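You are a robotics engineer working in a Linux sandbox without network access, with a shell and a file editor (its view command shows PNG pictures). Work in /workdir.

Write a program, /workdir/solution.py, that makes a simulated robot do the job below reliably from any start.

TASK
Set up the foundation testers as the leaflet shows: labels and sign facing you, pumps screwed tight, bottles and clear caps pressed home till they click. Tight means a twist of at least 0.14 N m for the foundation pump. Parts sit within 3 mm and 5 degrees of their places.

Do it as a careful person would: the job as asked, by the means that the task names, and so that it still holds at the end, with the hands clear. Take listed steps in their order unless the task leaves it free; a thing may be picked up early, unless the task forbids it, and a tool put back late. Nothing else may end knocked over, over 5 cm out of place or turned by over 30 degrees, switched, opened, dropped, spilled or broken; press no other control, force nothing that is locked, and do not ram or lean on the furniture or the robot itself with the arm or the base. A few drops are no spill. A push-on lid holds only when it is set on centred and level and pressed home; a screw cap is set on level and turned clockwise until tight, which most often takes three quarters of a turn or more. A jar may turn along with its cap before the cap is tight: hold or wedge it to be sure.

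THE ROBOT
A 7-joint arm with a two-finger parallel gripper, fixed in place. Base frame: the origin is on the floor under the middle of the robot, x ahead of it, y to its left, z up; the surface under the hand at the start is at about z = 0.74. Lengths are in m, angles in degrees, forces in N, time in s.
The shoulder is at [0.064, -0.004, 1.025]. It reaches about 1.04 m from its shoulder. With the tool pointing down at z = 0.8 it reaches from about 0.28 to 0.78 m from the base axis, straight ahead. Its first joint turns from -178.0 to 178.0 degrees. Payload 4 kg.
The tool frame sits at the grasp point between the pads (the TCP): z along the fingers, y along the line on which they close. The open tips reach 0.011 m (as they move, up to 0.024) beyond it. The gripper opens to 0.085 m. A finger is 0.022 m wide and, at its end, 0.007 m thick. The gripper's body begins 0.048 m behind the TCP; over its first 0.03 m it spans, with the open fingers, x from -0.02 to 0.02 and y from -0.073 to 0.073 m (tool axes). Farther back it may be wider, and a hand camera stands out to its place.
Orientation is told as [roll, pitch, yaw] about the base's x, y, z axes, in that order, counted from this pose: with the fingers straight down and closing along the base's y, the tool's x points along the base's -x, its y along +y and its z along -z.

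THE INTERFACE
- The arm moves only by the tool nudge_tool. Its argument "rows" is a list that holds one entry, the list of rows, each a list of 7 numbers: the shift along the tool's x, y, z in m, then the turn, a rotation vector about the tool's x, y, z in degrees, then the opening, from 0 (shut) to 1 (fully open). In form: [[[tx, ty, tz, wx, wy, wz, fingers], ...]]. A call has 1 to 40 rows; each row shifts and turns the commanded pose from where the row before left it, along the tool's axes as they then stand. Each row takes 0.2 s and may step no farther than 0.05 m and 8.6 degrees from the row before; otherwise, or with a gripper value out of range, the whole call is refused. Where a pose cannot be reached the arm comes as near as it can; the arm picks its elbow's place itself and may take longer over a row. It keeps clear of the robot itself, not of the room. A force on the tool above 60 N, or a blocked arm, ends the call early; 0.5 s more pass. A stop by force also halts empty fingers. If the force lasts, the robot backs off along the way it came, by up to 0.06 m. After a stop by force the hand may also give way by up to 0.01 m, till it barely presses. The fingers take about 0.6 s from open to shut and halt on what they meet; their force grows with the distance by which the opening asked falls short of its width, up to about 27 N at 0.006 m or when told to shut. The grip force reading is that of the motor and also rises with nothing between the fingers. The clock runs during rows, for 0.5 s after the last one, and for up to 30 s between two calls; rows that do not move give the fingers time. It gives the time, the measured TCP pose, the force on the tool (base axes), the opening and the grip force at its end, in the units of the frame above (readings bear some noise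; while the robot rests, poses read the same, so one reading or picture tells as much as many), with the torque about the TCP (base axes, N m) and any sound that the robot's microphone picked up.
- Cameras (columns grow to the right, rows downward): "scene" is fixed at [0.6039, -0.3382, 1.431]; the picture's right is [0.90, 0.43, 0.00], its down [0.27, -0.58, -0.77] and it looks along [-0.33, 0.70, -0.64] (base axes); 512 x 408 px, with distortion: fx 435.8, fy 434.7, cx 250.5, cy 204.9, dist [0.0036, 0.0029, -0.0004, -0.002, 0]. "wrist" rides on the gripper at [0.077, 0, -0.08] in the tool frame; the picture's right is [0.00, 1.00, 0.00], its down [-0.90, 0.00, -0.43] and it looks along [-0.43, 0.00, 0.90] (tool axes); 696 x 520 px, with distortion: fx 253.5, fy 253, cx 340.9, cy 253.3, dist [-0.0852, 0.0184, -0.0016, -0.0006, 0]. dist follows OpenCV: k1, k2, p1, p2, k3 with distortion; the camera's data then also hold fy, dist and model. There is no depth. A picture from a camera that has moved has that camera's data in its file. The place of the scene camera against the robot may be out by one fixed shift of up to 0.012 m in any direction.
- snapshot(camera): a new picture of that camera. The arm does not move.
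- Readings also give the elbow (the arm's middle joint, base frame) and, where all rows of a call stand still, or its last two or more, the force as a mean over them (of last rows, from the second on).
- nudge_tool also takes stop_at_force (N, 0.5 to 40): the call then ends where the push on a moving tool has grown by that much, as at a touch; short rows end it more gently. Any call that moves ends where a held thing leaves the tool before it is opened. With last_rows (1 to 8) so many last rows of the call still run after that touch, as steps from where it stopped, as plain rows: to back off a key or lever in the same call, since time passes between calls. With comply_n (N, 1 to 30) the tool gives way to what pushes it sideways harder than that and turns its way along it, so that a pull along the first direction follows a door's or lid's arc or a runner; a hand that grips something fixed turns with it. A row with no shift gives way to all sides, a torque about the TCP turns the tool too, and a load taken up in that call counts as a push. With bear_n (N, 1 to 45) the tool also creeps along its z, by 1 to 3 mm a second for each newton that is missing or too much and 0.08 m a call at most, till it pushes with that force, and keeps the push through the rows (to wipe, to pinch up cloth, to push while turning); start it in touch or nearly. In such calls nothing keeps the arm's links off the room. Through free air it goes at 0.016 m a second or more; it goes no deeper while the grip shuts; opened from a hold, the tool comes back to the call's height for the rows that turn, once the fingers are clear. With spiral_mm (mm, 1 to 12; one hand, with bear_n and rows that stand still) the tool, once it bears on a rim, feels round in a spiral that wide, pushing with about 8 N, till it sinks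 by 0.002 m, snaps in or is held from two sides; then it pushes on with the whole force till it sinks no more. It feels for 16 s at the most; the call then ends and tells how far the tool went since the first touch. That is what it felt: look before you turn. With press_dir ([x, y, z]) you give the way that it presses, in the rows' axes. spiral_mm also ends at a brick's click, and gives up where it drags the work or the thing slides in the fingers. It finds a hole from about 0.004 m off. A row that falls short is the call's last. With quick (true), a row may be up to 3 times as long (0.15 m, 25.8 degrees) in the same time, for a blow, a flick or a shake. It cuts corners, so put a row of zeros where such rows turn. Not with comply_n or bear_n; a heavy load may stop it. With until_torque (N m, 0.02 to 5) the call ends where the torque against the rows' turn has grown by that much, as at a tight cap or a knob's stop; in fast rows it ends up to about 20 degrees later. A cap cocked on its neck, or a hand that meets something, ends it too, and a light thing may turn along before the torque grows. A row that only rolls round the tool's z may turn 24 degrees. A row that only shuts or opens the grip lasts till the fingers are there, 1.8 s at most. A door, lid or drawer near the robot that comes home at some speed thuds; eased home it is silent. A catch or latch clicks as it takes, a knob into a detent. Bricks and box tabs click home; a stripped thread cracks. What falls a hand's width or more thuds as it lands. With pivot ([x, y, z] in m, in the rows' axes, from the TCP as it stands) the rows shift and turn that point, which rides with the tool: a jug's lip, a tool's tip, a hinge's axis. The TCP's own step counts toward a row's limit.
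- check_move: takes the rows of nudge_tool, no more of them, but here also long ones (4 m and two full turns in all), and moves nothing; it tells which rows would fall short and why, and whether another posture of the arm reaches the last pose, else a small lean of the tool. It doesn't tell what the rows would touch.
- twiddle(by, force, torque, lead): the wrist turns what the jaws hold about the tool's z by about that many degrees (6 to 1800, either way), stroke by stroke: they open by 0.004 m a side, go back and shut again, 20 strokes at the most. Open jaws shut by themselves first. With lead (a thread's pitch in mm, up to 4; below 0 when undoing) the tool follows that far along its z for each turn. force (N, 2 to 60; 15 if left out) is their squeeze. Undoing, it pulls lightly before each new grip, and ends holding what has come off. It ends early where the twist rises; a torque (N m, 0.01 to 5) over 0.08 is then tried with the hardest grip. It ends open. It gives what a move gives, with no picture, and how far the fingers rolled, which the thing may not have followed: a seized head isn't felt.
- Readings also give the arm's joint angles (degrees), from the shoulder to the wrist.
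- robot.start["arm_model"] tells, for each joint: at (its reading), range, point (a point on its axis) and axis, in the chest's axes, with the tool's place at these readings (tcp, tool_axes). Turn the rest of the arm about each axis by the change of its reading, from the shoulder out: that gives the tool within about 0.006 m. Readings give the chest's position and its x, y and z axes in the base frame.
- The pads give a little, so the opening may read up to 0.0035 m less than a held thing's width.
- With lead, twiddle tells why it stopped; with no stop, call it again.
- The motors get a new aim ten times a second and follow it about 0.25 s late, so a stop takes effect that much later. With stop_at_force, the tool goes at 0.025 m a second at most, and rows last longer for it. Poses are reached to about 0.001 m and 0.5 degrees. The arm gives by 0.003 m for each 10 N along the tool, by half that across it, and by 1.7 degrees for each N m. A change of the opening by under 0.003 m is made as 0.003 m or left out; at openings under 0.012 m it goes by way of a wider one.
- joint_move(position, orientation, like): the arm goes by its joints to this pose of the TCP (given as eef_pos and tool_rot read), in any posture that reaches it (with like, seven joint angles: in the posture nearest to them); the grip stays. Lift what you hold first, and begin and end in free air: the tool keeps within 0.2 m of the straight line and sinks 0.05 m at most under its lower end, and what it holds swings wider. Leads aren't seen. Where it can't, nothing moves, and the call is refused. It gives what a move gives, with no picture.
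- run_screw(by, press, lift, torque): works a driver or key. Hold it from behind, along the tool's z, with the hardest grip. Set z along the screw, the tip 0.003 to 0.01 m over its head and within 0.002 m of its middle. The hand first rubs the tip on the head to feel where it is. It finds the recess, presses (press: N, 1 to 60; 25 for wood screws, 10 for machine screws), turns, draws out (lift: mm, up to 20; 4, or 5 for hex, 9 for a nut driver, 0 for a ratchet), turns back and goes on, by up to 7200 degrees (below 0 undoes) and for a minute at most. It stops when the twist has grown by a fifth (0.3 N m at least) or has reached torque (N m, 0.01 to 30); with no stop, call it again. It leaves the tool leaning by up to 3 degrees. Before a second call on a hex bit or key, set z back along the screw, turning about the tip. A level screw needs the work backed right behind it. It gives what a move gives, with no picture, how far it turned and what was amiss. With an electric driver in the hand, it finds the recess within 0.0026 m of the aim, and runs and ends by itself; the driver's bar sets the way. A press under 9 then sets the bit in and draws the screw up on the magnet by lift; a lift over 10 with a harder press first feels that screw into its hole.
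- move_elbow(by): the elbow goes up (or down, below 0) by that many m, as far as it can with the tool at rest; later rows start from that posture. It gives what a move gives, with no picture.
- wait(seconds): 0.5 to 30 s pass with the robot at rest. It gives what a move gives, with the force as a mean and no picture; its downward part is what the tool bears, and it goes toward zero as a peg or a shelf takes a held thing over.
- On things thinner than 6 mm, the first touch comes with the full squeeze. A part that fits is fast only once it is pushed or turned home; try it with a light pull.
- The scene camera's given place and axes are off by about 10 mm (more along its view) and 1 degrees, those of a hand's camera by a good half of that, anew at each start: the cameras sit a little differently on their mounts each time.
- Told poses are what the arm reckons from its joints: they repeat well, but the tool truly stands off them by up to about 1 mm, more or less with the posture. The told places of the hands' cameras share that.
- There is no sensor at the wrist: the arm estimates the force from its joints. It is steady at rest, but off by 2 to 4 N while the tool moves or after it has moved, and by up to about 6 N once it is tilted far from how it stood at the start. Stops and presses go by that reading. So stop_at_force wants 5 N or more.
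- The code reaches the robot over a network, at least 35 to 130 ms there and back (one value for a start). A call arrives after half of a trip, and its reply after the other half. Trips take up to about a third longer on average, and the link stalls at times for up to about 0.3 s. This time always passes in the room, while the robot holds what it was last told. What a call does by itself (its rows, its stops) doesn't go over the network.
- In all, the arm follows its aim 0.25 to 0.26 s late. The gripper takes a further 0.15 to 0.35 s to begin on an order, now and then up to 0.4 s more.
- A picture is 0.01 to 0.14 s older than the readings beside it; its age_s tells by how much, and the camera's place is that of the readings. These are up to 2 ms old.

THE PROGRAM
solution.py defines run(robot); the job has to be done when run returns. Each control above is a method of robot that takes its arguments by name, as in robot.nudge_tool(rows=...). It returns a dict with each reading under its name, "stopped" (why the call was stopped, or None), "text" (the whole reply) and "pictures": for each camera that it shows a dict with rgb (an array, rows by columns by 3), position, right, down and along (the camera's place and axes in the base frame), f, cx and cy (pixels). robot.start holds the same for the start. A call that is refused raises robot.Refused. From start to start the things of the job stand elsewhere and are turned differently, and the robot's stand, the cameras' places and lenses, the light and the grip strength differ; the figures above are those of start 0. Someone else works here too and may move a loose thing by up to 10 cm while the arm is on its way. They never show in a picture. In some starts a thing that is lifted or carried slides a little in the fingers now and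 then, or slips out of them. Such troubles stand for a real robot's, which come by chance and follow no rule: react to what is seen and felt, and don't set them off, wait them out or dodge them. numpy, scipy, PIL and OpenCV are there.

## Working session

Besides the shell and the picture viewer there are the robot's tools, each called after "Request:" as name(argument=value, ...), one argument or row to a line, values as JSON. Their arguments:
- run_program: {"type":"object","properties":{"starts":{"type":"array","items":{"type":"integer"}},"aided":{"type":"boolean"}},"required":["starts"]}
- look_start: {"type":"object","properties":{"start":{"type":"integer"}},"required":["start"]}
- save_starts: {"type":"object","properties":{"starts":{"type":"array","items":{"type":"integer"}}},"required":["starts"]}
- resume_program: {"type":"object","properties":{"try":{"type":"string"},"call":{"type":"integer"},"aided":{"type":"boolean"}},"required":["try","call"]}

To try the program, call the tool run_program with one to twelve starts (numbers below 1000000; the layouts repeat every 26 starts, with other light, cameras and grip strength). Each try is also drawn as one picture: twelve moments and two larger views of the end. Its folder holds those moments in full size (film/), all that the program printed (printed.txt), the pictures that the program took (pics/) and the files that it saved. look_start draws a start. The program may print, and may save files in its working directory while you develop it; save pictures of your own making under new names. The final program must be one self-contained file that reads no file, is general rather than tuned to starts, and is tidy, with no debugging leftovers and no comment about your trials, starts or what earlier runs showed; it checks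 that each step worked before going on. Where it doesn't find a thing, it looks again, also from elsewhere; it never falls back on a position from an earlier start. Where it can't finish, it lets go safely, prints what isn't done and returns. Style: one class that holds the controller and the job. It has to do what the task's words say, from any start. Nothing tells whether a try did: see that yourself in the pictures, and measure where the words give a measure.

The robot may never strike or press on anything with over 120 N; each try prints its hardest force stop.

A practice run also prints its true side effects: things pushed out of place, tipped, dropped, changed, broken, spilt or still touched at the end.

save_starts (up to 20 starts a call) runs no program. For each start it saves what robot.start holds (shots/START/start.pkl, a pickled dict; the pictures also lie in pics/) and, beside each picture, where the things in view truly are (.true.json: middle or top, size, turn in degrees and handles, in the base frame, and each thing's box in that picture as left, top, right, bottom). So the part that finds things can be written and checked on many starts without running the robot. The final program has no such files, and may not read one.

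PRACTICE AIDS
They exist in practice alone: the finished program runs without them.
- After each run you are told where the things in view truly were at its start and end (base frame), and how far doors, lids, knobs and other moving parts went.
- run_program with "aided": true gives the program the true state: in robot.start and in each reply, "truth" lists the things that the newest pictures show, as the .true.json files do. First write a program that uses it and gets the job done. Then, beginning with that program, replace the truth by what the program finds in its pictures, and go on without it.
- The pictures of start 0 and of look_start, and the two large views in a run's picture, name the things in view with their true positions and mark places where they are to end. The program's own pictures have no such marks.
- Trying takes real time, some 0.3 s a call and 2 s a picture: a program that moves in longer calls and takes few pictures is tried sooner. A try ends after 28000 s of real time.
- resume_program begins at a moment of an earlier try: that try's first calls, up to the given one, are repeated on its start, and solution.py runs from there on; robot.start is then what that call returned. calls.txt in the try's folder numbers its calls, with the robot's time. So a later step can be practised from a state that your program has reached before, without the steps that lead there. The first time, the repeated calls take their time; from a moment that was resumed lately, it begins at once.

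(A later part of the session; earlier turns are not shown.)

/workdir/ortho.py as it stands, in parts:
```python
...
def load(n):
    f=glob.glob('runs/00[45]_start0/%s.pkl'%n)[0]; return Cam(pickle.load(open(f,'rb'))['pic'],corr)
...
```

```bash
        on_rack = [part for part in self.loose if middle(part)[2] > TABLE_Z + 0.045]
        views = self.views_from(HIGH_VIEWS)
        if first:
            self.fit(self.tray, views, (14, 10, 5, 3, 2), calibrate=True)
        self.find_fixtures(views)
        if first:
            views += self.views_from(LOW_VIEWS)
            self.fit(self.tray, views, (3, 2, 2), calibrate=True)
            self.find_fixtures(views)
        self.find_parts(views, on_rack)
        if any(self.missing(kind) for kind in LENGTH):
            self.find_parts(views + self.views_of_blind_spots(views), on_rack)
        self.name_shades()

    def inspect(self, part):
        """Look at a loose part from near by, to settle how it lies and which end is which."""
        side = np.cross(part.rot[:, 0 if stands(part) else 2], UP)
        ends = [part.pos + end * LENGTH[part.kind] * part.rot[:, 2] for end in (0, 1)]
        views = [self.look_across(part, end, sense * side) for end, sense in zip(ends, (1, -1))]
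        seen = [view for view in views if view]
        if not seen:
            return
        self.forget(part)
        options = [thing(part.kind, part.pos, part.rot) for _ in range(1 + (part.kind != "cap" and not stands(part)))]
        for option in options[1:]:
            reverse(option)
        best = max((self.fit(option, seen, (12, 8, 5, 3)) for option in options), key=lambda option: option.weight)
        if best.weight < 0 or np.linalg.norm(middle(best) - middle(part)) > 0.012:
            raise RuntimeError(f"the {part.kind} is not where it was seen")
        part.pos, part.rot = best.pos, best.rot
        self.loose.append(part)
        if part.kind == "cap" and not stands(part) and not part.way_known and len(seen) == 2:
            if self.end_sharpness(views[1], part, 1) > self.end_sharpness(views[0], part, 0):
                reverse(part)
        self.note_tone(part, seen)
        self.name_shades()

    def check_still_there(self, item):
        """See from where the hand is that a thing has not been moved."""
        seen = thing(item.kind, item.pos, item.rot)
        self.fit(seen, [self.snapshot()], (6, 4), standing_for=item)
        shift = np.linalg.norm(middle(seen) - middle(item))
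        if seen.weight < -8 or (seen.weight > 8 and shift > 0.008):
            raise RuntimeError(f"the {item.kind} has been moved")

    def find_label(self, bottle):
        """Look at the four faces of an upright bottle, and turn its frame so that the label faces -x."""
        faces = bottle.rot @ turn(2, np.arange(0, 360, 90))
        faces = faces[np.argsort(wrap(bearing(faces[..., 0]) - bearing(bottle.pos)))]
        heading, slant, distance = np.array(list(product((0, -18, 18), (45, 55, 35), (0.12, 0.15, 0.19)))).T
        ways = distance[:, None] * (turn(2, heading) @ turn(1, slant))[..., 2]
        extra = np.abs(heading) / 30 + np.abs(slant - 48) / 15 + 25 * distance
        scores = []
        for rot in faces:
            target = bottle.pos + rot @ (0.018, 0, 0.035)
            view = self.look(target, target + ways @ rot.T, extra, bottle)
            scores.append(self.print_on_face(view, bottle, rot) if view else np.nan)
        scores = np.array(scores)
        blank = np.sort(scores[np.isfinite(scores)])[:-1]
        if len(blank) < 2 or np.nanmax(scores) < max(0.01, 1.5 * blank.max()):
            return False
        bottle.rot = faces[np.nanargmax(scores)] @ turn(2, 180)
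        bottle.label_found = True
        return True
E
cat > src/g_job.py <<'E'

    # ---------------------------------------------------------------- handling

    def take(self, grip):
        """Take a part and lift it clear."""
        part = grip.load.item
        self.travel_with_opening(grip)
        if part is self.sign:
            self.check_still_there(self.rest)
        elif middle(part)[2] < TABLE_Z + 0.045:
            self.check_still_there(part)
        self.move(grip.pos, stop_at_force=12)
        if self.pos[2] - grip.pos[2] > 0.003:
            self.move(grip.pos, step=0.003, stop_at_force=10)
        if self.pos[2] - grip.pos[2] > 0.003:
            self.forget(part)
            raise RuntimeError(f"the fingers met something on their way to the {part.kind}")
        self.set_opening(0)
        if not -0.004 < self.width - grip.load.width < 0.003 or self.width < 0.001:
            self.set_opening(grip.opening)
            self.forget(part)
            raise RuntimeError(f"the fingers did not get the {part.kind}")
        self.load = grip.load
        self.load.pos = self.load.pos + self.rot.T @ (grip.pos - self.pos) * (1, 0, 1)
        self.load.origin = Record(pos=self.pos.copy(), rot=grip.rot, posture=grip.posture, opening=grip.opening,
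                                  part_pos=part.pos, part_rot=part.rot, hover=RISES[-1])
        self.rise(RISES[-1], step=0.012)

    def travel_with_opening(self, grip):
        if grip.opening > self.opening:
            self.set_opening(grip.opening)
        self.travel(grip.pos + RISES[-1] * UP, grip.rot, grip.posture)
        if grip.opening < self.opening:
            self.set_opening(grip.opening)

    def carry(self, release):
        """Bring the held part over its place."""
        release.pos = release.part_pos - release.rot @ self.load.pos
        self.travel(release.pos + release.hover * UP, release.rot, release.posture)

    def height_over(self, release):
        return self.pos[2] - release.pos[2]

    def feel_down(self, release, height, force=6):
        """Lower the held part to a height over its place, or till it meets something."""
        for _ in range(2):
            goal = np.r_[self.aim_pos[:2], release.pos[2] + height]
            if not self.move(goal, step=0.003, stop_at_force=force)["stopped"] or self.height_over(release) < 0.003:
                break
        return self.height_over(release)

    def press(self, force):
        """Feel the held part into its seat and push; whether it clicked."""
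        reply = self.send([STILL] * 15, bear_n=force, spiral_mm=5)
        return any(line.startswith("heard") and ("snap" in line or "click" in line)
                   for line in reply["text"].splitlines())

    def let_go(self, release):
        """Open the fingers, note where the part stays, and draw the hand away."""
        load, self.load = self.load, None
        load.item.pos, load.item.rot = release.part_pos, release.part_rot
        load.item.doubt = np.cross(self.rot[:, 1], UP)
        self.set_opening(release.opening)
        self.rise(release.hover, step=0.015)

    def put(self, release, on_rack=False):
        """Set the held part down, gently."""
        kind = self.load.item.kind
        self.carry(release)
        if on_rack:
            self.check_still_there(self.rack)
        sunk = {"pump": COLLAR * (release.part_rot[2, 2] > 0.5), "sign": 0.022}.get(kind, 0)
        self.settle(release.pos + (sunk + 0.012) * UP)
        if self.feel_down(release, -0.008) > 0.005 and sunk:
            self.press(9)
        height = self.height_over(release)
        if height > 0.012:
            raise RuntimeError(f"the {kind} met something before it was down")
        self.let_go(release)

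    def turn_on_rack(self, bottle):
        """Stand a bottle anew, turned, so that its faces can be seen."""
        grips = sorted(self.top_grips(bottle), key=lambda grip: grip.cost)
        release = grips and self.stand_release(grips[0].load)
        if release:
            self.take(grips[0])
            self.put(release, on_rack=True)

    def stand_up(self, part):
        """Stand a part upright on the rack, by way of the open table if it lies awkwardly."""
        for _ in range(4):
            self.inspect(part)
            if upright(part):
                return
            plan = self.plan_righting(part)
            shift = (not plan or plan[0].cost > 8) and self.plan_shift(part)
            if plan and (not shift or plan[0].cost < shift[0].cost + 3):
                self.take(plan[0])
                return self.put(plan[1], on_rack=True)
            neighbours = [other for other in self.loose if other is not part and not stands(other)
                          and np.linalg.norm(middle(other) - middle(part)) < 0.1]
            shift = shift or next(filter(None, map(self.plan_shift, neighbours)), None)
            if not shift:
                break
            self.take(shift[0])
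            self.put(shift[1])
        raise RuntimeError(f"no grip was found on the {part.kind}")

    def recover(self):
        """After a setback: put back what is held, draw the hand away and look the table over."""
        if self.load:
            origin = self.load.origin
            try:
                self.rise(max(0.0, TABLE_Z + 0.16 - self.pos[2]) + 0.02, step=0.015)
                self.put(origin)
            except RuntimeError:
                self.set_down_here()
        self.hold_here()
        self.rise(np.clip(TABLE_Z + 0.2 - self.pos[2], 0, 0.08), stop_at_force=20)

    def set_down_here(self):
        """Lower what is held till it rests on something, and let go."""
        load, self.load = self.load, None
        if load:
            self.move(np.r_[self.aim_pos[:2], TABLE_Z + 0.035], step=0.004, stop_at_force=6)
            self.set_opening(load.width + 0.02)
            self.forget(load.item)

    # ---------------------------------------------------------------- the job

    def bring_home(self, part, shade, clear):
        """Take an upright part or the sign and hold it this high over its seat."""
        plan = self.plan_fitting(part, shade)
        if not plan:
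            raise RuntimeError(f"the hand cannot bring the {part.kind} to its place")
        grip, release = plan
        self.take(grip)
        self.carry(release)
        self.settle(release.pos + clear * UP)
        return release

    def seat_bottle(self, bottle, shade):
        if not bottle.label_found and not self.find_label(bottle):
            self.turn_on_rack(bottle)
            if not self.find_label(bottle):
                self.forget(bottle)
                raise RuntimeError("the bottle's label was not found")
        release = self.bring_home(bottle, shade, 0.028)
        if not (self.press(24) or self.press(30)) and self.height_over(release) > 0.002:
            raise RuntimeError("the bottle did not click into its pocket")
        self.let_go(release)

    def screw_on_pump(self, pump, shade):
        release = self.bring_home(pump, shade, 0.066)
        if self.feel_down(release, 0.004) > 0.025:
            raise RuntimeError("the dip tube missed the bottle's neck")
        self.press(9)
        if self.height_over(release) > 0.005:
            raise RuntimeError("the pump's collar did not reach the thread")
        load, self.load = self.load, None
        turned = 0
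        for _ in range(4):
            reply = self.take_reading(self.robot.twiddle(by=1200, force=25, torque=0.26, lead=THREAD_PITCH_MM))
            turned += reply["fingers rolled"]
            if reply["fingers rolled"] < 40:
                break
        self.hold_here()
        self.load = load
        release.part_pos = release.part_pos - THREAD_DEPTH * UP
        self.let_go(release)

    def push_on_cap(self, cap, shade):
        release = self.bring_home(cap, shade, 0.044)
        if self.feel_down(release, 0.024) > 0.029:
            self.rise(0.02, step=0.01)
            self.put(self.load.origin)
            reverse(cap)
            cap.way_known = True
            raise RuntimeError("the cap is the wrong way up")
        if not (self.press(26) or self.press(32)) and self.height_over(release) > 0.002:
            raise RuntimeError("the cap did not click on")
        self.let_go(release)

    def set_up_sign(self):
        release = self.bring_home(self.sign, None, 0.026)
        if self.feel_down(release, -0.004) > 0.004:
            self.press(9)
        if self.height_over(release) > 0.004:
            raise RuntimeError("the sign did not go into its slot")
        self.let_go(release)
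        self.home["sign"].append("slot")

    def wanted(self, kind):
        """The pockets that are ready for a part of this kind and still lack it."""
        ready = {"bottle": POCKETS, "pump": self.home["bottle"], "cap": self.home["pump"], "sign": ["slot"]}[kind]
        return [shade for shade in ready if shade not in self.home[kind]]

    def fit_next(self, kind):
        """Bring one more part of a kind to its place: an upright one, or else the handiest."""
        if kind == "sign":
            return self.set_up_sign()
        parts = [part for part in self.loose if part.kind == kind]
        if not parts:
            raise RuntimeError(f"no loose {kind} was found")
        plans = [None if stands(part) else self.plan_righting(part) for part in parts]
        costs = [-1 if stands(part) else plan[0].cost if plan else 50 + self.chance.random()
                 for part, plan in zip(parts, plans)]
        part = parts[np.argmin(costs)]
        if not upright(part) or middle(part)[2] < TABLE_Z + 0.045:
            self.stand_up(part)
        shade = part.shade or self.wanted(kind)[0]
        {"bottle": self.seat_bottle, "pump": self.screw_on_pump, "cap": self.push_on_cap}[kind](part, shade)
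        self.forget(part)
        self.fitted.append(part)
        self.home[kind].append(shade)

    def do_step(self, kind):
        """One step of the leaflet; after a setback the table is looked over and the step taken up again."""
        stale = self.table is None
        self.setbacks = 0
        while self.wanted(kind) and self.setbacks < 6:
            try:
                if stale:
                    self.survey()
                    stale = False
                self.fit_next(kind)
                self.setbacks = 0
            except RuntimeError as setback:
                print(f"Setback: {setback}.")
                self.setbacks += 1
                stale = True
                self.recover()

    def do_job(self):
        for kind in self.home:
            self.do_step(kind)
        self.rise(max(0.0, TABLE_Z + 0.27 - self.pos[2]))
        left = [f"the {shade} {kind}" for kind in LENGTH for shade in POCKETS if shade not in self.home[kind]]
        left += ["the sign"] * (not self.home["sign"])
        print(f"Not done: {', '.join(left)}." if left else "The testers are set up.")
E
cat > src/final_run.txt <<'E'


def run(robot):
    TesterJob(robot).do_job()
E
python3 - <<'E'
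s=open('/workdir/src/e_see.py').read()
s=s.replace('def find_edges(self, view, item, reach):','def find_edges(self, view, item, reach, standing_for):').replace('for other in self.obstacles(item)]\n        wanted','for other in self.obstacles(item, standing_for)]\n        wanted')
s=s.replace('hinge=None, calibrate=False):','hinge=None, calibrate=False, standing_for=None):').replace('self.find_edges(view, item, reach) for','self.find_edges(view, item, reach, standing_for) for')
s=s.replace('''        solid = np.full(cells.shape[:2], np.nan, np.float32)
''','''        solid = np.full(cells.shape[:2], np.nan, np.float32)
        count = np.zeros(cells.shape[:2], int)
''').replace('''        return cells, solid
''','''            count += seen
        return cells, solid, count
''').replace('cells, solid = self.map_table','cells, solid, _ = self.map_table')
s=s.replace('''"""A map in the tray's frame of how solid each cell is; NaN where only known things were seen."""''','''"""A map in the tray's frame of how solid each cell is (NaN if unseen), and in how many views."""''')
s=s.replace('''def find_parts(self, views):''','''def find_parts(self, views, on_rack):''').replace('''        self.loose = []
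        cells''','''        self.loose = list(on_rack)
        cells''')
s=s.replace('''            if part.weight > 5 and all(distance_to(other, spine).min() > 0.003 for other in self.loose):
                self.loose.append(part)
        for part in self.loose:''','''            apart = all(distance_to(other, spine).min() > 0.003 for other in self.loose)
            if apart and part.weight > 20 and self.missing(part.kind):
                self.loose.append(part)
        for part in self.loose[len(on_rack):]:''')
open('/workdir/src/e_see.py','w').write(s)
E
cat > src/y_dev.py <<'E'

import pickle, time, traceback
np.set_printoptions(precision=4, suppress=True, linewidth=200)
LOG = open('log.txt', 'w')
def log(*a): print(*a, file=LOG, flush=True)
class Spy:
    def __init__(s, r): s.r = r; s.n = 0
    def __getattr__(s, n):
        f = getattr(s.r, n)
        if n in ('start', 'Refused'): return f
        def g(**k):
            s.n += 1
            try: o = f(**k)
            except s.r.Refused as e:
                log('      REFUSED', n, e, np.round(k.get('like', 0))); raise
            ex = [l[:150] for l in o['text'].split('\n') if not l.startswith(('t:', 'eef', 'tool_rot', 'contact_f', 'wrist_t', 'width', 'gripper_f', 'joint', 'elbow', 'chest', 'truth', 'mean force', 'stops so'))]
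            if n != 'snapshot' and (ex or 'bear_n' in k): log('      #%d %s %s z=%.4f F=%s w=%.4f' % (s.n, n, {a: b for a, b in k.items() if a not in ('rows', 'position', 'orientation', 'like')}, o['eef_pos'][2], o['contact_force'], o['width']), ex)
            if n == 'joint_move' and np.abs(np.array(k["like"]) - o["joint angles"]).max() > 25: log("      jm like", np.round(k["like"]), "got", o["joint angles"])
            if n == 'snapshot': s.truth = o.get('truth') or []
            return o
        return g
class Dev(TesterJob):
    SAVE = True
    def __init__(s, robot):
        TesterJob.__init__(s, Spy(robot)); s.T = {}; s.tag = ''
        if robot.start['t'] > 0: s.opening = s.width if robot.start['gripper_force'] < 5 else 0
    def snapshot(s):
        pic = s.robot.snapshot(camera='wrist')['pictures']['wrist']; v = s.hand_view(pic); v.n = s.robot.n
        s.remember()
        if s.SAVE: pickle.dump(dict(pic=pic, p=s.pos, R=s.rot, width=s.width, truth=s.robot.truth, tag=s.tag, mount=s.mount_error, lv=s.table_blueness), open('v%04d_%s.pkl' % (s.robot.n, s.tag), 'wb'))
        return v
    def remember(s):
        for t in s.robot.truth:
            s.T = {k: u for k, u in s.T.items() if not (u['name'] == t['name'] and (np.linalg.norm(np.subtract(u['centre'], t['centre'])) < 0.01 or not t['name'].endswith(('pump', 'cap'))))}
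            s.T[(t['name'], tuple(t['centre']))] = t
    def versus(s, it, T=None):
        L = [t for t in (T or s.T.values()) if t['name'].endswith(it.kind)]
        if not L: return it.kind + ' ?'
        t = min(L, key=lambda t: np.linalg.norm(middle(it) - t['centre'])); d = (t['centre'] - middle(it)) @ s.tray.rot * 1000
        h = bearing(it.rot[:, 0 if stands(it) else 2])
        return '%s%s%s d(%.1f,%.1f,%.1f) y%.0f t%d s%.2f/%d' % (it.kind[:3], '^' * upright(it).item() + 'v' * int(it.rot[2, 2] < -.5), (it.shade or '?')[0] + '=' + t['name'].split()[1][0] + '%.2f' % np.percentile(it.tones or [9], 20) if it.kind == 'bottle' else '', *d, wrap(h - t['yaw']), t['tilt'], getattr(it, 'support', 0), getattr(it, 'weight', 0))
    def peek(s, it, tag):
        s.tag = tag; s.snapshot()
        if s.load: it = thing(it.kind, s.pos + s.rot @ s.load.pos, s.rot @ s.load.rot)
        log('   ', tag, '#%d' % s.robot.n, s.versus(it, s.robot.truth))
    def survey(s):
        s.tag = 'survey'; s.T = {}; t0 = time.time(); TesterJob.survey(s)
        rk = [t for t in s.T.values() if t['name'] == 'pump rack']
        log('survey #%d t=%.0f (%.0fs) lv %.2f tray sup %.2f yaw %.2f' % (s.robot.n, s.reply['t'], time.time() - t0, s.table_blueness, s.tray.support, bearing(s.tray.rot[:, 0])), s.tray.pos, np.round(s.mount_error * ([1000] * 3 + [57.3] * 3), 1))
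        for it in [s.rack, s.rest, s.sign] + s.loose: log('     ', s.versus(it), np.round((middle(it) - s.tray.pos) @ s.tray.rot, 3)[:2])
    def inspect(s, part):
        s.tag = 'inspect'; TesterJob.inspect(s, part); log('  inspect #%d' % s.robot.n, s.versus(part, s.robot.truth))
    def end_sharpness(s, v, cap, end):
        r = TesterJob.end_sharpness(s, v, cap, end); log('      sharp', v.n, end, '%.3f' % r); return r
    def print_on_face(s, v, b, rot):
        r = TesterJob.print_on_face(s, v, b, rot); log('      print', v.n, '%.1f' % (r * 1000)); return r
    def find_label(s, b):
        s.tag = 'label'; r = TesterJob.find_label(s, b); log('  label', r, s.versus(b, s.robot.truth)); return r
    def fit(s, item, views, *a, **k):
        r = TesterJob.fit(s, item, views, *a, **k)
        if k.get('standing_for'): log('      still', item.kind, 's%.2f/%d' % (r.support, r.weight), 'shift %.1f' % (1000 * np.linalg.norm(middle(r) - middle(k['standing_for']))))
        return r
    def take(s, g):
        s.tag = 'take'; log('  take #%d t=%.0f' % (s.robot.n, s.reply['t']), g.load.item.kind, 'cost %.1f lean %s open %.3f' % (g.cost, getattr(g, 'lean', '-'), g.opening), np.round(g.posture)); TesterJob.take(s, g)
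    def carry(s, r):
        TesterJob.carry(s, r); log('  carry cost %.1f w %.4f' % (getattr(r, 'cost', 0), s.width), np.round(r.posture)); s.peek(s.load.item, 'held')
    def let_go(s, r):
        it = s.load.item; log('  let go at %s' % np.round((s.pos - r.pos) @ s.tray.rot * 1000, 1)); TesterJob.let_go(s, r); s.peek(it, 'left')
    def fit_next(s, kind):
        log('== %s #%d t=%.0f' % (kind, s.robot.n, s.reply['t'])); s.dump()
        try: TesterJob.fit_next(s, kind)
        except RuntimeError as e:
            log('!! SETBACK #%d' % s.robot.n, e); raise
    def dump(s):
        pickle.dump({k: v for k, v in s.__dict__.items() if k not in ('robot', 'reply')}, open('state%04d.pkl' % s.robot.n, 'wb'))
    def restore(s, f):
        d = pickle.load(open(f, 'rb'))
        for k in ('pos', 'rot', 'angles', 'width', 'force'): d.pop(k)
        s.__dict__.update(d)
E
cat > x7.py <<'E'
def run(robot):
    J=Dev(robot); J.survey()
    for p in list(J.loose):
        if p.kind=='cap' or p.weight<60:
            try: J.inspect(p)
            except RuntimeError as e: log('!!',e)
    J.dump()
E
cat > x8.py <<'E'
def run(robot):
    Dev(robot).do_job()
E
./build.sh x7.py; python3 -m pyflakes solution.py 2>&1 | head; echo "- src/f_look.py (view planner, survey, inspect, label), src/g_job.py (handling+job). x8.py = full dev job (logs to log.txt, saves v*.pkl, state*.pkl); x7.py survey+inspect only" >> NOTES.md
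```

```text
python3.13: No module named pyflakes
```

Request:
run_program(
  starts=[26,35],
  aided=true,
)

```text
start 26: the program ran to its end; ended at 130 s after 48 calls; force stops 0; side effects: none; picture: runs/021_start26/film.png
truly, at the start (base frame, m): tester sign middle [0.312, 0.602, 0.824], turned -45.0 degrees; square ivory bottle middle [0.203, 0.49, 0.758], turned -69.0 degrees; foundation pump middle [0.501, 0.054, 0.753], turned -84.0 degrees; clear pump cap middle [0.331, 0.258, 0.756], turned 110.0 degrees; square honey bottle middle [0.232, 0.346, 0.758], turned 57.0 degrees; foundation pump middle [0.367, 0.296, 0.753], turned 13.0 degrees; clear pump cap middle [0.108, 0.41, 0.756], turned -159.0 degrees; square mocha bottle middle [0.376, 0.172, 0.758], turned -132.0 degrees; foundation pump middle [0.605, 0.109, 0.753], turned -54.0 degrees; clear pump cap middle [0.545, 0.274, 0.756], turned -104.0 degrees; grooved post middle [0.589, -0.057, 0.834], turned -45.0 degrees; grooved post middle [0.646, -0.001, 0.834], turned -45.0 degrees; globe bulb middle [0.617, -0.122, 0.782], turned -45.0 degrees; globe bulb middle [0.664, -0.076, 0.782], turned -45.0 degrees; bulb and post rack middle [0.643, -0.054, 0.755], turned -45.0 degrees; pump rack middle [0.552, 0.17, 0.771], turned -45.0 degrees
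truly, at the end (base frame, m): tester sign middle [0.312, 0.602, 0.824], turned -45.0 degrees; square ivory bottle middle [0.203, 0.49, 0.758], turned -69.0 degrees; foundation pump middle [0.501, 0.054, 0.753], turned -84.0 degrees; clear pump cap middle [0.331, 0.258, 0.756], turned 110.0 degrees; square honey bottle middle [0.232, 0.346, 0.758], turned 57.0 degrees; foundation pump middle [0.367, 0.296, 0.753], turned 13.0 degrees; clear pump cap middle [0.108, 0.41, 0.756], turned -159.0 degrees; square mocha bottle middle [0.376, 0.172, 0.758], turned -132.0 degrees; foundation pump middle [0.605, 0.109, 0.753], turned -54.0 degrees; clear pump cap middle [0.545, 0.274, 0.756], turned -104.0 degrees; sign rest middle [0.311, 0.601, 0.753], turned -45.0 degrees

start 35: the program ran to its end; ended at 176 s after 75 calls; force stops 0; side effects: none; picture: runs/021_start35/film.png
truly, at the start (base frame, m): tester sign middle [0.478, 0.475, 0.824], turned -71.0 degrees; square ivory bottle middle [0.514, 0.591, 0.758], turned -29.0 degrees; foundation pump middle [0.624, -0.062, 0.753], turned -129.0 degrees; clear pump cap middle [0.532, 0.158, 0.756], turned 132.0 degrees; square honey bottle middle [0.382, 0.248, 0.758], turned -80.0 degrees; foundation pump middle [0.549, 0.038, 0.753], turned -172.0 degrees; clear pump cap middle [0.386, 0.386, 0.756], turned 56.0 degrees; square mocha bottle middle [0.637, 0.351, 0.758], turned 34.0 degrees; foundation pump middle [0.463, 0.194, 0.753], turned 171.0 degrees; clear pump cap middle [0.738, 0.239, 0.756], turned -23.0 degrees; sign rest middle [0.476, 0.475, 0.753], turned -71.0 degrees
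truly, at the end (base frame, m): tester sign middle [0.478, 0.475, 0.824], turned -71.0 degrees; square ivory bottle middle [0.514, 0.591, 0.758], turned -29.0 degrees; foundation pump middle [0.624, -0.062, 0.753], turned -129.0 degrees; clear pump cap middle [0.532, 0.158, 0.756], turned 132.0 degrees; square honey bottle middle [0.382, 0.248, 0.758], turned -80.0 degrees; foundation pump middle [0.549, 0.038, 0.753], turned -172.0 degrees; clear pump cap middle [0.386, 0.386, 0.756], turned 56.0 degrees; square mocha bottle middle [0.637, 0.351, 0.758], turned 34.0 degrees; foundation pump middle [0.463, 0.194, 0.753], turned 171.0 degrees; clear pump cap middle [0.738, 0.239, 0.756], turned -23.0 degrees; sign rest middle [0.476, 0.475, 0.753], turned -71.0 degrees; leaflet middle [0.761, 0.438, 0.873], turned -45.0 degrees
```

```bash
cd /workdir && cat runs/021_start{26,35}/log.txt
```

```text
survey #27 t=52 (65s) lv 0.35 tray sup 0.97 yaw 45.10 [0.41   0.3609 0.74  ] [-5.  -2.2 -2.1 -0.2  0.4 -0.8]
      rac^ d(1.2,-0.4,0.0) y90 t0 s0.97/289 [-0.036 -0.235]
      res^ d(1.2,-0.6,0.0) y90 t0 s1.00/179 [0.099 0.24 ]
      sig^ d(2.6,-0.6,0.0) y90 t1 s0.00/0 [0.099 0.24 ]
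      both=h-0.52 d(1.3,-0.4,0.0) y-0 t90 s0.92/230 [-0.138  0.116]
      pum d(0.3,-0.9,0.0) y-90 t90 s0.64/213 [-0.077 -0.015]
      botm=m-1.31 d(1.2,-0.2,0.0) y1 t90 s0.92/212 [-0.159 -0.109]
      cap d(0.5,-0.2,0.0) y-1 t90 s0.75/173 [-0.129 -0.016]
      boti=i-0.09 d(1.3,0.1,0.0) y1 t90 s0.85/141 [-0.056  0.238]
      cap d(1.5,0.8,0.0) y-179 t90 s0.79/106 [ 0.032 -0.158]
      pum d(0.2,0.5,0.0) y-89 t90 s0.74/98 [-0.153 -0.282]
      pum d(1.7,-0.6,0.0) y91 t90 s0.75/69 [-0.042 -0.315]
      cap d(3.0,-1.5,0.0) y-1 t90 s0.72/62 [-0.181  0.25 ]
      sharp 35 1 0.107
      sharp 31 0 0.077
  inspect #35 cap d(-0.2,-0.2,0.0) y180 t90 s0.75/173
      sharp 41 1 0.111
      sharp 38 0 0.106
  inspect #41 cap d(0.7,0.2,0.0) y1 t90 s0.79/106
      sharp 48 1 0.111
      sharp 45 0 0.074
  inspect #48 cap d(1.1,0.2,0.0) y180 t90 s0.72/62
survey #55 t=109 (141s) lv 0.35 tray sup 0.96 yaw 45.04 [0.5882 0.2558 0.74  ] [ 0.1 -4.2  4.4  0.1  0.3  0.1]
      rac^ d(-0.8,0.7,0.0) y90 t0 s1.00/297 [-0.036 -0.235]
      res^ d(-0.3,0.0,0.0) y90 t0 s0.97/204 [0.076 0.234]
      sig^ d(1.1,-1.4,0.0) y90 t1 s0.00/0 [0.076 0.234]
      both=h-0.43 d(-0.2,0.1,0.0) y-0 t90 s0.91/211 [-0.151  0.14 ]
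      botm=m-1.18 d(-2.0,0.1,0.0) y1 t90 s0.73/183 [0.104 0.033]
      pum d(-0.3,0.0,0.0) y-89 t90 s0.63/182 [-0.132  0.045]
      boti=i-0.12 d(-1.0,-0.3,0.0) y0 t90 s0.86/163 [0.186 0.29 ]
      cap d(-0.9,0.2,0.0) y-180 t90 s0.88/147 [ 0.095 -0.118]
      pum d(-0.7,0.1,0.0) y90 t90 s0.73/128 [-0.199 -0.25 ]
      pum d(-0.0,1.7,0.0) y-90 t90 s0.63/97 [-0.182 -0.128]
      cap d(-0.5,-0.0,0.0) y-0 t90 s0.59/86 [-0.108 -0.029]
      cap d(-1.0,-1.1,0.0) y-0 t90 s0.80/88 [-0.05   0.236]
      sharp 61 1 0.093
      sharp 58 0 0.110
  inspect #61 cap d(-0.1,0.5,0.0) y-179 t90 s0.88/147
      sharp 68 1 0.122
      sharp 64 0 0.087
  inspect #68 cap d(-0.0,-0.5,0.0) y180 t90 s0.59/86
      sharp 75 1 0.105
      sharp 71 0 0.084
  inspect #75 cap d(-0.6,-0.1,0.0) y-180 t90 s0.80/88
```

Request:
run_program(
  starts=[27,28,42,48,51,40],
  aided=true,
)

```text
start 27: the program ran to its end; ended at 99 s after 43 calls; force stops 0; side effects: none; picture: runs/022_start27/film.png
truly, at the start (base frame, m): tester sign middle [0.544, 0.005, 0.824], turned -89.0 degrees; square ivory bottle middle [0.604, -0.177, 0.758], turned -133.0 degrees; foundation pump middle [0.543, -0.371, 0.753], turned -98.0 degrees; clear pump cap middle [0.423, -0.341, 0.756], turned -168.0 degrees; square honey bottle middle [0.378, -0.156, 0.758], turned 162.0 degrees; foundation pump middle [0.318, -0.304, 0.753], turned -114.0 degrees; clear pump cap middle [0.309, -0.226, 0.756], turned -78.0 degrees; square mocha bottle middle [0.376, -0.037, 0.758], turned -114.0 degrees; foundation pump middle [0.586, -0.393, 0.753], turned -63.0 degrees; clear pump cap middle [0.329, -0.428, 0.756], turned 4.0 degrees; sign rest middle [0.543, 0.005, 0.753], turned -89.0 degrees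; leaflet middle [0.744, -0.235, 0.873], turned -90.0 degrees
truly, at the end (base frame, m): tester sign middle [0.544, 0.005, 0.824], turned -89.0 degrees; square ivory bottle middle [0.604, -0.177, 0.758], turned -133.0 degrees; foundation pump middle [0.543, -0.371, 0.753], turned -98.0 degrees; clear pump cap middle [0.423, -0.341, 0.756], turned -168.0 degrees; square honey bottle middle [0.378, -0.156, 0.758], turned 162.0 degrees; foundation pump middle [0.318, -0.304, 0.753], turned -114.0 degrees; clear pump cap middle [0.309, -0.226, 0.756], turned -78.0 degrees; foundation pump middle [0.586, -0.393, 0.753], turned -63.0 degrees; clear pump cap middle [0.329, -0.428, 0.756], turned 4.0 degrees; pump rack middle [0.46, -0.47, 0.771], turned -90.0 degrees; sign rest middle [0.543, 0.005, 0.753], turned -89.0 degrees; bulb and post rack middle [0.366, -0.693, 0.755], turned -90.0 degrees

start 28: the program ran to its end; ended at 88 s after 47 calls; force stops 0; side effects: none; picture: runs/022_start28/film.png
truly, at the start (base frame, m): tester sign middle [0.454, 0.531, 0.824], turned -45.0 degrees; square ivory bottle middle [0.52, 0.424, 0.758], turned 153.0 degrees; foundation pump middle [0.66, 0.22, 0.753], turned -54.0 degrees; clear pump cap middle [0.395, 0.484, 0.756], turned -111.0 degrees; square honey bottle middle [0.605, 0.386, 0.758], turned -124.0 degrees; foundation pump middle [0.617, -0.038, 0.753], turned -72.0 degrees; clear pump cap middle [0.445, 0.184, 0.756], turned 89.0 degrees; square mocha bottle middle [0.346, 0.344, 0.758], turned 65.0 degrees; foundation pump middle [0.497, 0.097, 0.753], turned 137.0 degrees; clear pump cap middle [0.398, 0.296, 0.756], turned -142.0 degrees; sign rest middle [0.453, 0.53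, 0.753], turned -45.0 degrees; leaflet middle [0.727, 0.466, 0.873], turned -45.0 degrees; pump rack middle [0.693, 0.099, 0.771], turned -45.0 degrees
truly, at the end (base frame, m): tester sign middle [0.454, 0.531, 0.824], turned -45.0 degrees; square ivory bottle middle [0.52, 0.424, 0.758], turned 153.0 degrees; foundation pump middle [0.66, 0.22, 0.753], turned -54.0 degrees; clear pump cap middle [0.395, 0.484, 0.756], turned -111.0 degrees; square honey bottle middle [0.605, 0.386, 0.758], turned -124.0 degrees; foundation pump middle [0.617, -0.038, 0.753], turned -72.0 degrees; clear pump cap middle [0.445, 0.184, 0.756], turned 89.0 degrees; square mocha bottle middle [0.346, 0.344, 0.758], turned 65.0 degrees; foundation pump middle [0.497, 0.097, 0.753], turned 137.0 degrees; clear pump cap middle [0.398, 0.296, 0.756], turned -142.0 degrees; sign rest middle [0.453, 0.53, 0.753], turned -45.0 degrees; leaflet middle [0.727, 0.466, 0.873], turned -45.0 degrees

start 42: the program ran to its end; ended at 99 s after 44 calls; force stops 0; side effects: none; picture: runs/022_start42/film.png
truly, at the start (base frame, m): tester sign middle [0.627, -0.017, 0.824], turned -81.0 degrees; square ivory bottle middle [0.464, 0.01, 0.758], turned -173.0 degrees; foundation pump middle [0.338, -0.313, 0.753], turned 95.0 degrees; clear pump cap middle [0.37, 0.052, 0.756], turned 56.0 degrees; square honey bottle middle [0.315, -0.135, 0.758], turned 166.0 degrees; foundation pump middle [0.436, -0.274, 0.753], turned -21.0 degrees; clear pump cap middle [0.29, -0.013, 0.756], turned -43.0 degrees; square mocha bottle middle [0.421, -0.075, 0.758], turned 154.0 degrees; foundation pump middle [0.472, -0.395, 0.753], turned -110.0 degrees; clear pump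 cap middle [0.561, -0.178, 0.756], turned -106.0 degrees; sign rest middle [0.626, -0.017, 0.753], turned -81.0 degrees
truly, at the end (base frame, m): tester sign middle [0.627, -0.017, 0.824], turned -81.0 degrees; square ivory bottle middle [0.464, 0.01, 0.758], turned -173.0 degrees; foundation pump middle [0.338, -0.313, 0.753], turned 95.0 degrees; clear pump cap middle [0.37, 0.052, 0.756], turned 56.0 degrees; square honey bottle middle [0.315, -0.135, 0.758], turned 166.0 degrees; foundation pump middle [0.436, -0.274, 0.753], turned -21.0 degrees; clear pump cap middle [0.29, -0.013, 0.756], turned -43.0 degrees; square mocha bottle middle [0.421, -0.075, 0.758], turned 154.0 degrees; foundation pump middle [0.472, -0.395, 0.753], turned -110.0 degrees; clear pump cap middle [0.561, -0.178, 0.756], turned -106.0 degrees; sign rest middle [0.626, -0.017, 0.753], turned -81.0 degrees

start 48: the program crashed; ended at 18 s after 12 calls; force stops 0; side effects: none; picture: runs/022_start48/film.png
truly, at the start (base frame, m): tester sign middle [0.337, 0.41, 0.824], turned -74.0 degrees; square ivory bottle middle [0.326, 0.241, 0.758], turned -103.0 degrees; foundation pump middle [0.647, 0.148, 0.753], turned -66.0 degrees; clear pump cap middle [0.231, 0.352, 0.756], turned 129.0 degrees; square honey bottle middle [0.486, 0.04, 0.758], turned 125.0 degrees; foundation pump middle [0.757, 0.054, 0.753], turned -57.0 degrees; clear pump cap middle [0.532, 0.104, 0.756], turned 92.0 degrees; square mocha bottle middle [0.187, 0.27, 0.758], turned -172.0 degrees; foundation pump middle [0.516, 0.384, 0.753], turned -141.0 degrees; clear pump cap middle [0.583, 0.309, 0.756], turned 153.0 degrees; sign rest middle [0.335, 0.41, 0.753],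 turned -74.0 degrees
truly, at the end (base frame, m): tester sign middle [0.337, 0.41, 0.824], turned -74.0 degrees; square ivory bottle middle [0.326, 0.241, 0.758], turned -103.0 degrees; foundation pump middle [0.647, 0.148, 0.753], turned -66.0 degrees; clear pump cap middle [0.231, 0.352, 0.756], turned 129.0 degrees; square honey bottle middle [0.486, 0.04, 0.758], turned 125.0 degrees; foundation pump middle [0.757, 0.054, 0.753], turned -57.0 degrees; clear pump cap middle [0.532, 0.104, 0.756], turned 92.0 degrees; square mocha bottle middle [0.187, 0.27, 0.758], turned -172.0 degrees; foundation pump middle [0.516, 0.384, 0.753], turned -141.0 degrees; clear pump cap middle [0.583, 0.309, 0.756], turned 153.0 degrees; pump rack middle [0.658, 0.064, 0.771], turned -45.0 degrees; sign rest middle [0.335, 0.41, 0.753], turned -74.0 degrees
Traceback (most recent call last):
  File "solution.py", line 1502, in run
    J=Dev(robot); J.survey()
                  ~~~~~~~~^^
  File "solution.py", line 1451, in survey
    s.tag = 'survey'; s.T = {}; t0 = time.time(); TesterJob.survey(s)
                                                  ~~~~~~~~~~~~~~~~^^^
  File "solution.py", line 1100, in survey
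    self.find_tray()
    ~~~~~~~~~~~~~~^^
  File "solution.py", line 1071, in find_tray
    raise RuntimeError("the tray was not found")
RuntimeError: the tray was not found

start 51: the program ran to its end; ended at 92 s after 44 calls; force stops 0; side effects: none; picture: runs/022_start51/film.png
truly, at the start (base frame, m): tester sign middle [0.529, 0.52, 0.824], turned -45.0 degrees; square ivory bottle middle [0.392, 0.246, 0.758], turned -33.0 degrees; foundation pump middle [0.577, 0.186, 0.753], turned -114.0 degrees; clear pump cap middle [0.442, 0.365, 0.756], turned -75.0 degrees; square honey bottle middle [0.654, 0.397, 0.758], turned 130.0 degrees; foundation pump middle [0.85, 0.222, 0.753], turned 43.0 degrees; clear pump cap middle [0.734, 0.32, 0.756], turned -46.0 degrees; square mocha bottle middle [0.49, 0.423, 0.758], turned -26.0 degrees; foundation pump middle [0.585, 0.079, 0.753], turned -152.0 degrees; clear pump cap middle [0.471, 0.19, 0.756], turned -33.0 degrees; sign rest middle [0.528, 0.519, 0.753], turned -45.0 degrees
truly, at the end (base frame, m): tester sign middle [0.529, 0.52, 0.824], turned -45.0 degrees; square ivory bottle middle [0.392, 0.246, 0.758], turned -33.0 degrees; foundation pump middle [0.577, 0.186, 0.753], turned -114.0 degrees; clear pump cap middle [0.442, 0.365, 0.756], turned -75.0 degrees; square honey bottle middle [0.654, 0.397, 0.758], turned 130.0 degrees; foundation pump middle [0.85, 0.222, 0.753], turned 43.0 degrees; clear pump cap middle [0.734, 0.32, 0.756], turned -46.0 degrees; square mocha bottle middle [0.49, 0.423, 0.758], turned -26.0 degrees; foundation pump middle [0.585, 0.079, 0.753], turned -152.0 degrees; clear pump cap middle [0.471, 0.19, 0.756], turned -33.0 degrees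; sign rest middle [0.528, 0.519, 0.753], turned -45.0 degrees; leaflet middle [0.798, 0.466, 0.873], turned -45.0 degrees; pump rack middle [0.764, 0.099, 0.771], turned -45.0 degrees

start 40: the program ran to its end; ended at 114 s after 53 calls; force stops 0; side effects: none; picture: runs/022_start40/film.png
truly, at the start (base frame, m): tester sign middle [0.304, 0.505, 0.824], turned -24.0 degrees; square ivory bottle middle [0.465, 0.445, 0.758], turned -100.0 degrees; foundation pump middle [0.573, 0.315, 0.753], turned -4.0 degrees; clear pump cap middle [0.568, 0.222, 0.756], turned -9.0 degrees; square honey bottle middle [0.325, 0.237, 0.758], turned -85.0 degrees; foundation pump middle [0.694, 0.219, 0.753], turned -135.0 degrees; clear pump cap middle [0.386, 0.164, 0.756], turned 140.0 degrees; square mocha bottle middle [0.231, 0.355, 0.758], turned -160.0 degrees; foundation pump middle [0.538, 0.319, 0.753], turned 41.0 degrees; clear pump cap middle [0.452, 0.134, 0.756], turned -58.0 degrees; sign rest middle [0.304, 0.504, 0.753], turned -24.0 degrees; pump rack middle [0.587, 0.134, 0.771], turned -45.0 degrees; leaflet middle [0.621, 0.501, 0.873], turned -45.0 degrees
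truly, at the end (base frame, m): tester sign middle [0.304, 0.505, 0.824], turned -24.0 degrees; square ivory bottle middle [0.465, 0.445, 0.758], turned -100.0 degrees; foundation pump middle [0.573, 0.315, 0.753], turned -4.0 degrees; clear pump cap middle [0.568, 0.222, 0.756], turned -9.0 degrees; square honey bottle middle [0.325, 0.237, 0.758], turned -85.0 degrees; foundation pump middle [0.694, 0.219, 0.753], turned -135.0 degrees; clear pump cap middle [0.386, 0.164, 0.756], turned 140.0 degrees; square mocha bottle middle [0.231, 0.355, 0.758], turned -160.0 degrees; foundation pump middle [0.538, 0.319, 0.753], turned 41.0 degrees; clear pump cap middle [0.452, 0.134, 0.756], turned -58.0 degrees; pump rack middle [0.587, 0.134, 0.771], turned -45.0 degrees; leaflet middle [0.621, 0.501, 0.873], turned -45.0 degrees; sign rest middle [0.304, 0.504, 0.753], turned -24.0 degrees
```

```bash
cd /workdir && wc -l src/* && grep -hE "survey|inspect|!!|REFUSED|jm like" runs/022_start*/log.txt | cut -c1-130; grep -h "bot" runs/022_start*/log.txt | awk '{print $1}' | sort | tr '\n' ' '; cat runs/022_start48/calls.txt | tr '\n' ';'; ls runs/022_start48/pics
```

```text
  189 src/a_head.py
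  123 src/b_geom.py
  297 src/c_motion.py
  154 src/d_plan.py
  247 src/e_see.py
  154 src/f_look.py
    4 src/final_run.txt
  240 src/g_job.py
   79 src/y_dev.py
   17 src/z_truth.py
 1504 total
survey #27 t=49 (65s) lv 0.34 tray sup 0.97 yaw 0.11 [ 0.4957 -0.2346  0.74  ] [ 2.6  1.2 10.6 -0.1  0.1 -0.1]
  inspect #32 cap d(0.1,-0.3,0.0) y180 t90 s0.85/103
  inspect #38 cap d(0.2,-0.9,0.0) y-90 t90 s0.67/94
  inspect #43 cap d(1.4,0.6,0.0) y180 t90 s0.68/87
survey #47 t=88 (103s) lv 0.28 tray sup 0.24 yaw 46.57 [0.5618 0.2854 0.74  ] [-10.1 -18.1  32.   -1.1   2.8  -0.5]
survey #27 t=52 (58s) lv 0.31 tray sup 0.90 yaw 45.02 [0.4471 0.3273 0.74  ] [  1.9   1.7 -11.6  -0.2   0.4   0. ]
  inspect #32 cap d(-1.6,-0.7,0.0) y180 t90 s0.68/95
  inspect #38 cap d(-1.7,-0.4,0.0) y179 t90 s0.67/71
  inspect #45 cap d(-1.9,0.1,0.0) y-1 t90 s0.71/75
  inspect #53 pum d(-1.3,0.4,0.0) y-90 t90 s0.57/53
survey #27 t=48 (66s) lv 0.35 tray sup 0.93 yaw 0.09 [ 0.4964 -0.2343  0.74  ] [-4.   5.5 -0.1 -0.2 -0.  -0. ]
  inspect #32 cap d(0.1,-0.6,0.0) y179 t90 s0.90/157
  inspect #37 cap d(-0.3,-0.4,0.0) y-180 t90 s0.87/76
  inspect #44 cap d(0.2,-0.3,0.0) y-180 t90 s0.60/32
survey #28 t=47 (57s) lv 0.39 tray sup 0.93 yaw 45.04 [0.6214 0.291  0.74  ] [ 6.2  5.4 -7.7 -0.1  0.5 -0.3]
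  inspect #33 cap d(0.8,-0.4,0.0) y-1 t90 s0.81/136
  inspect #39 cap d(0.9,-1.2,0.0) y179 t90 s0.63/79
  inspect #44 cap d(0.8,-0.4,0.0) y0 t90 s0.67/62
both=h-0.55 both=h-0.57 both=h-0.65 both=h-0.72 boti=i-0.02 boti=i-0.08 boti=i-0.12 boti=i-0.22 botm=m-0.93 botm=m-1.22 botm=m-1.23 botm=m-1.23 1 0.1 s snapshot;2 6.8 s joint_move;3 6.9 s snapshot;4 9.1 s nudge_tool;5 9.2 s snapshot;6 11.3 s joint_move;7 11.4 s snapshot;8 13.4 s nudge_tool;9 13.4 s snapshot;10 15.6 s joint_move;11 15.7 s snapshot;12 17.7 s nudge_tool;000_scene.json
000_scene.png
000_wrist.json
000_wrist.png
001_scene.json
001_scene.png
004_wrist.json
004_wrist.png
006_scene.json
006_scene.png
008_wrist.json
008_wrist.png
010_scene.json
010_scene.png
012_wrist.json
012_wrist.png
```

```bash
cd /workdir && python3 -c "
import pickle,cv2,numpy as np,glob
F=sorted(glob.glob('runs/022_start48/v*.pkl'))[:1]+sorted(glob.glob('runs/022_start28/v*.pkl'))[:3]
L=[pickle.load(open(f,'rb'))['pic']['rgb'][:360] for f in F]
cv2.imwrite('v/a.png',np.vstack([np.hstack(L[i:i+2]) for i in (0,2)])[...,::-1])"
```

```text
(no output)
```

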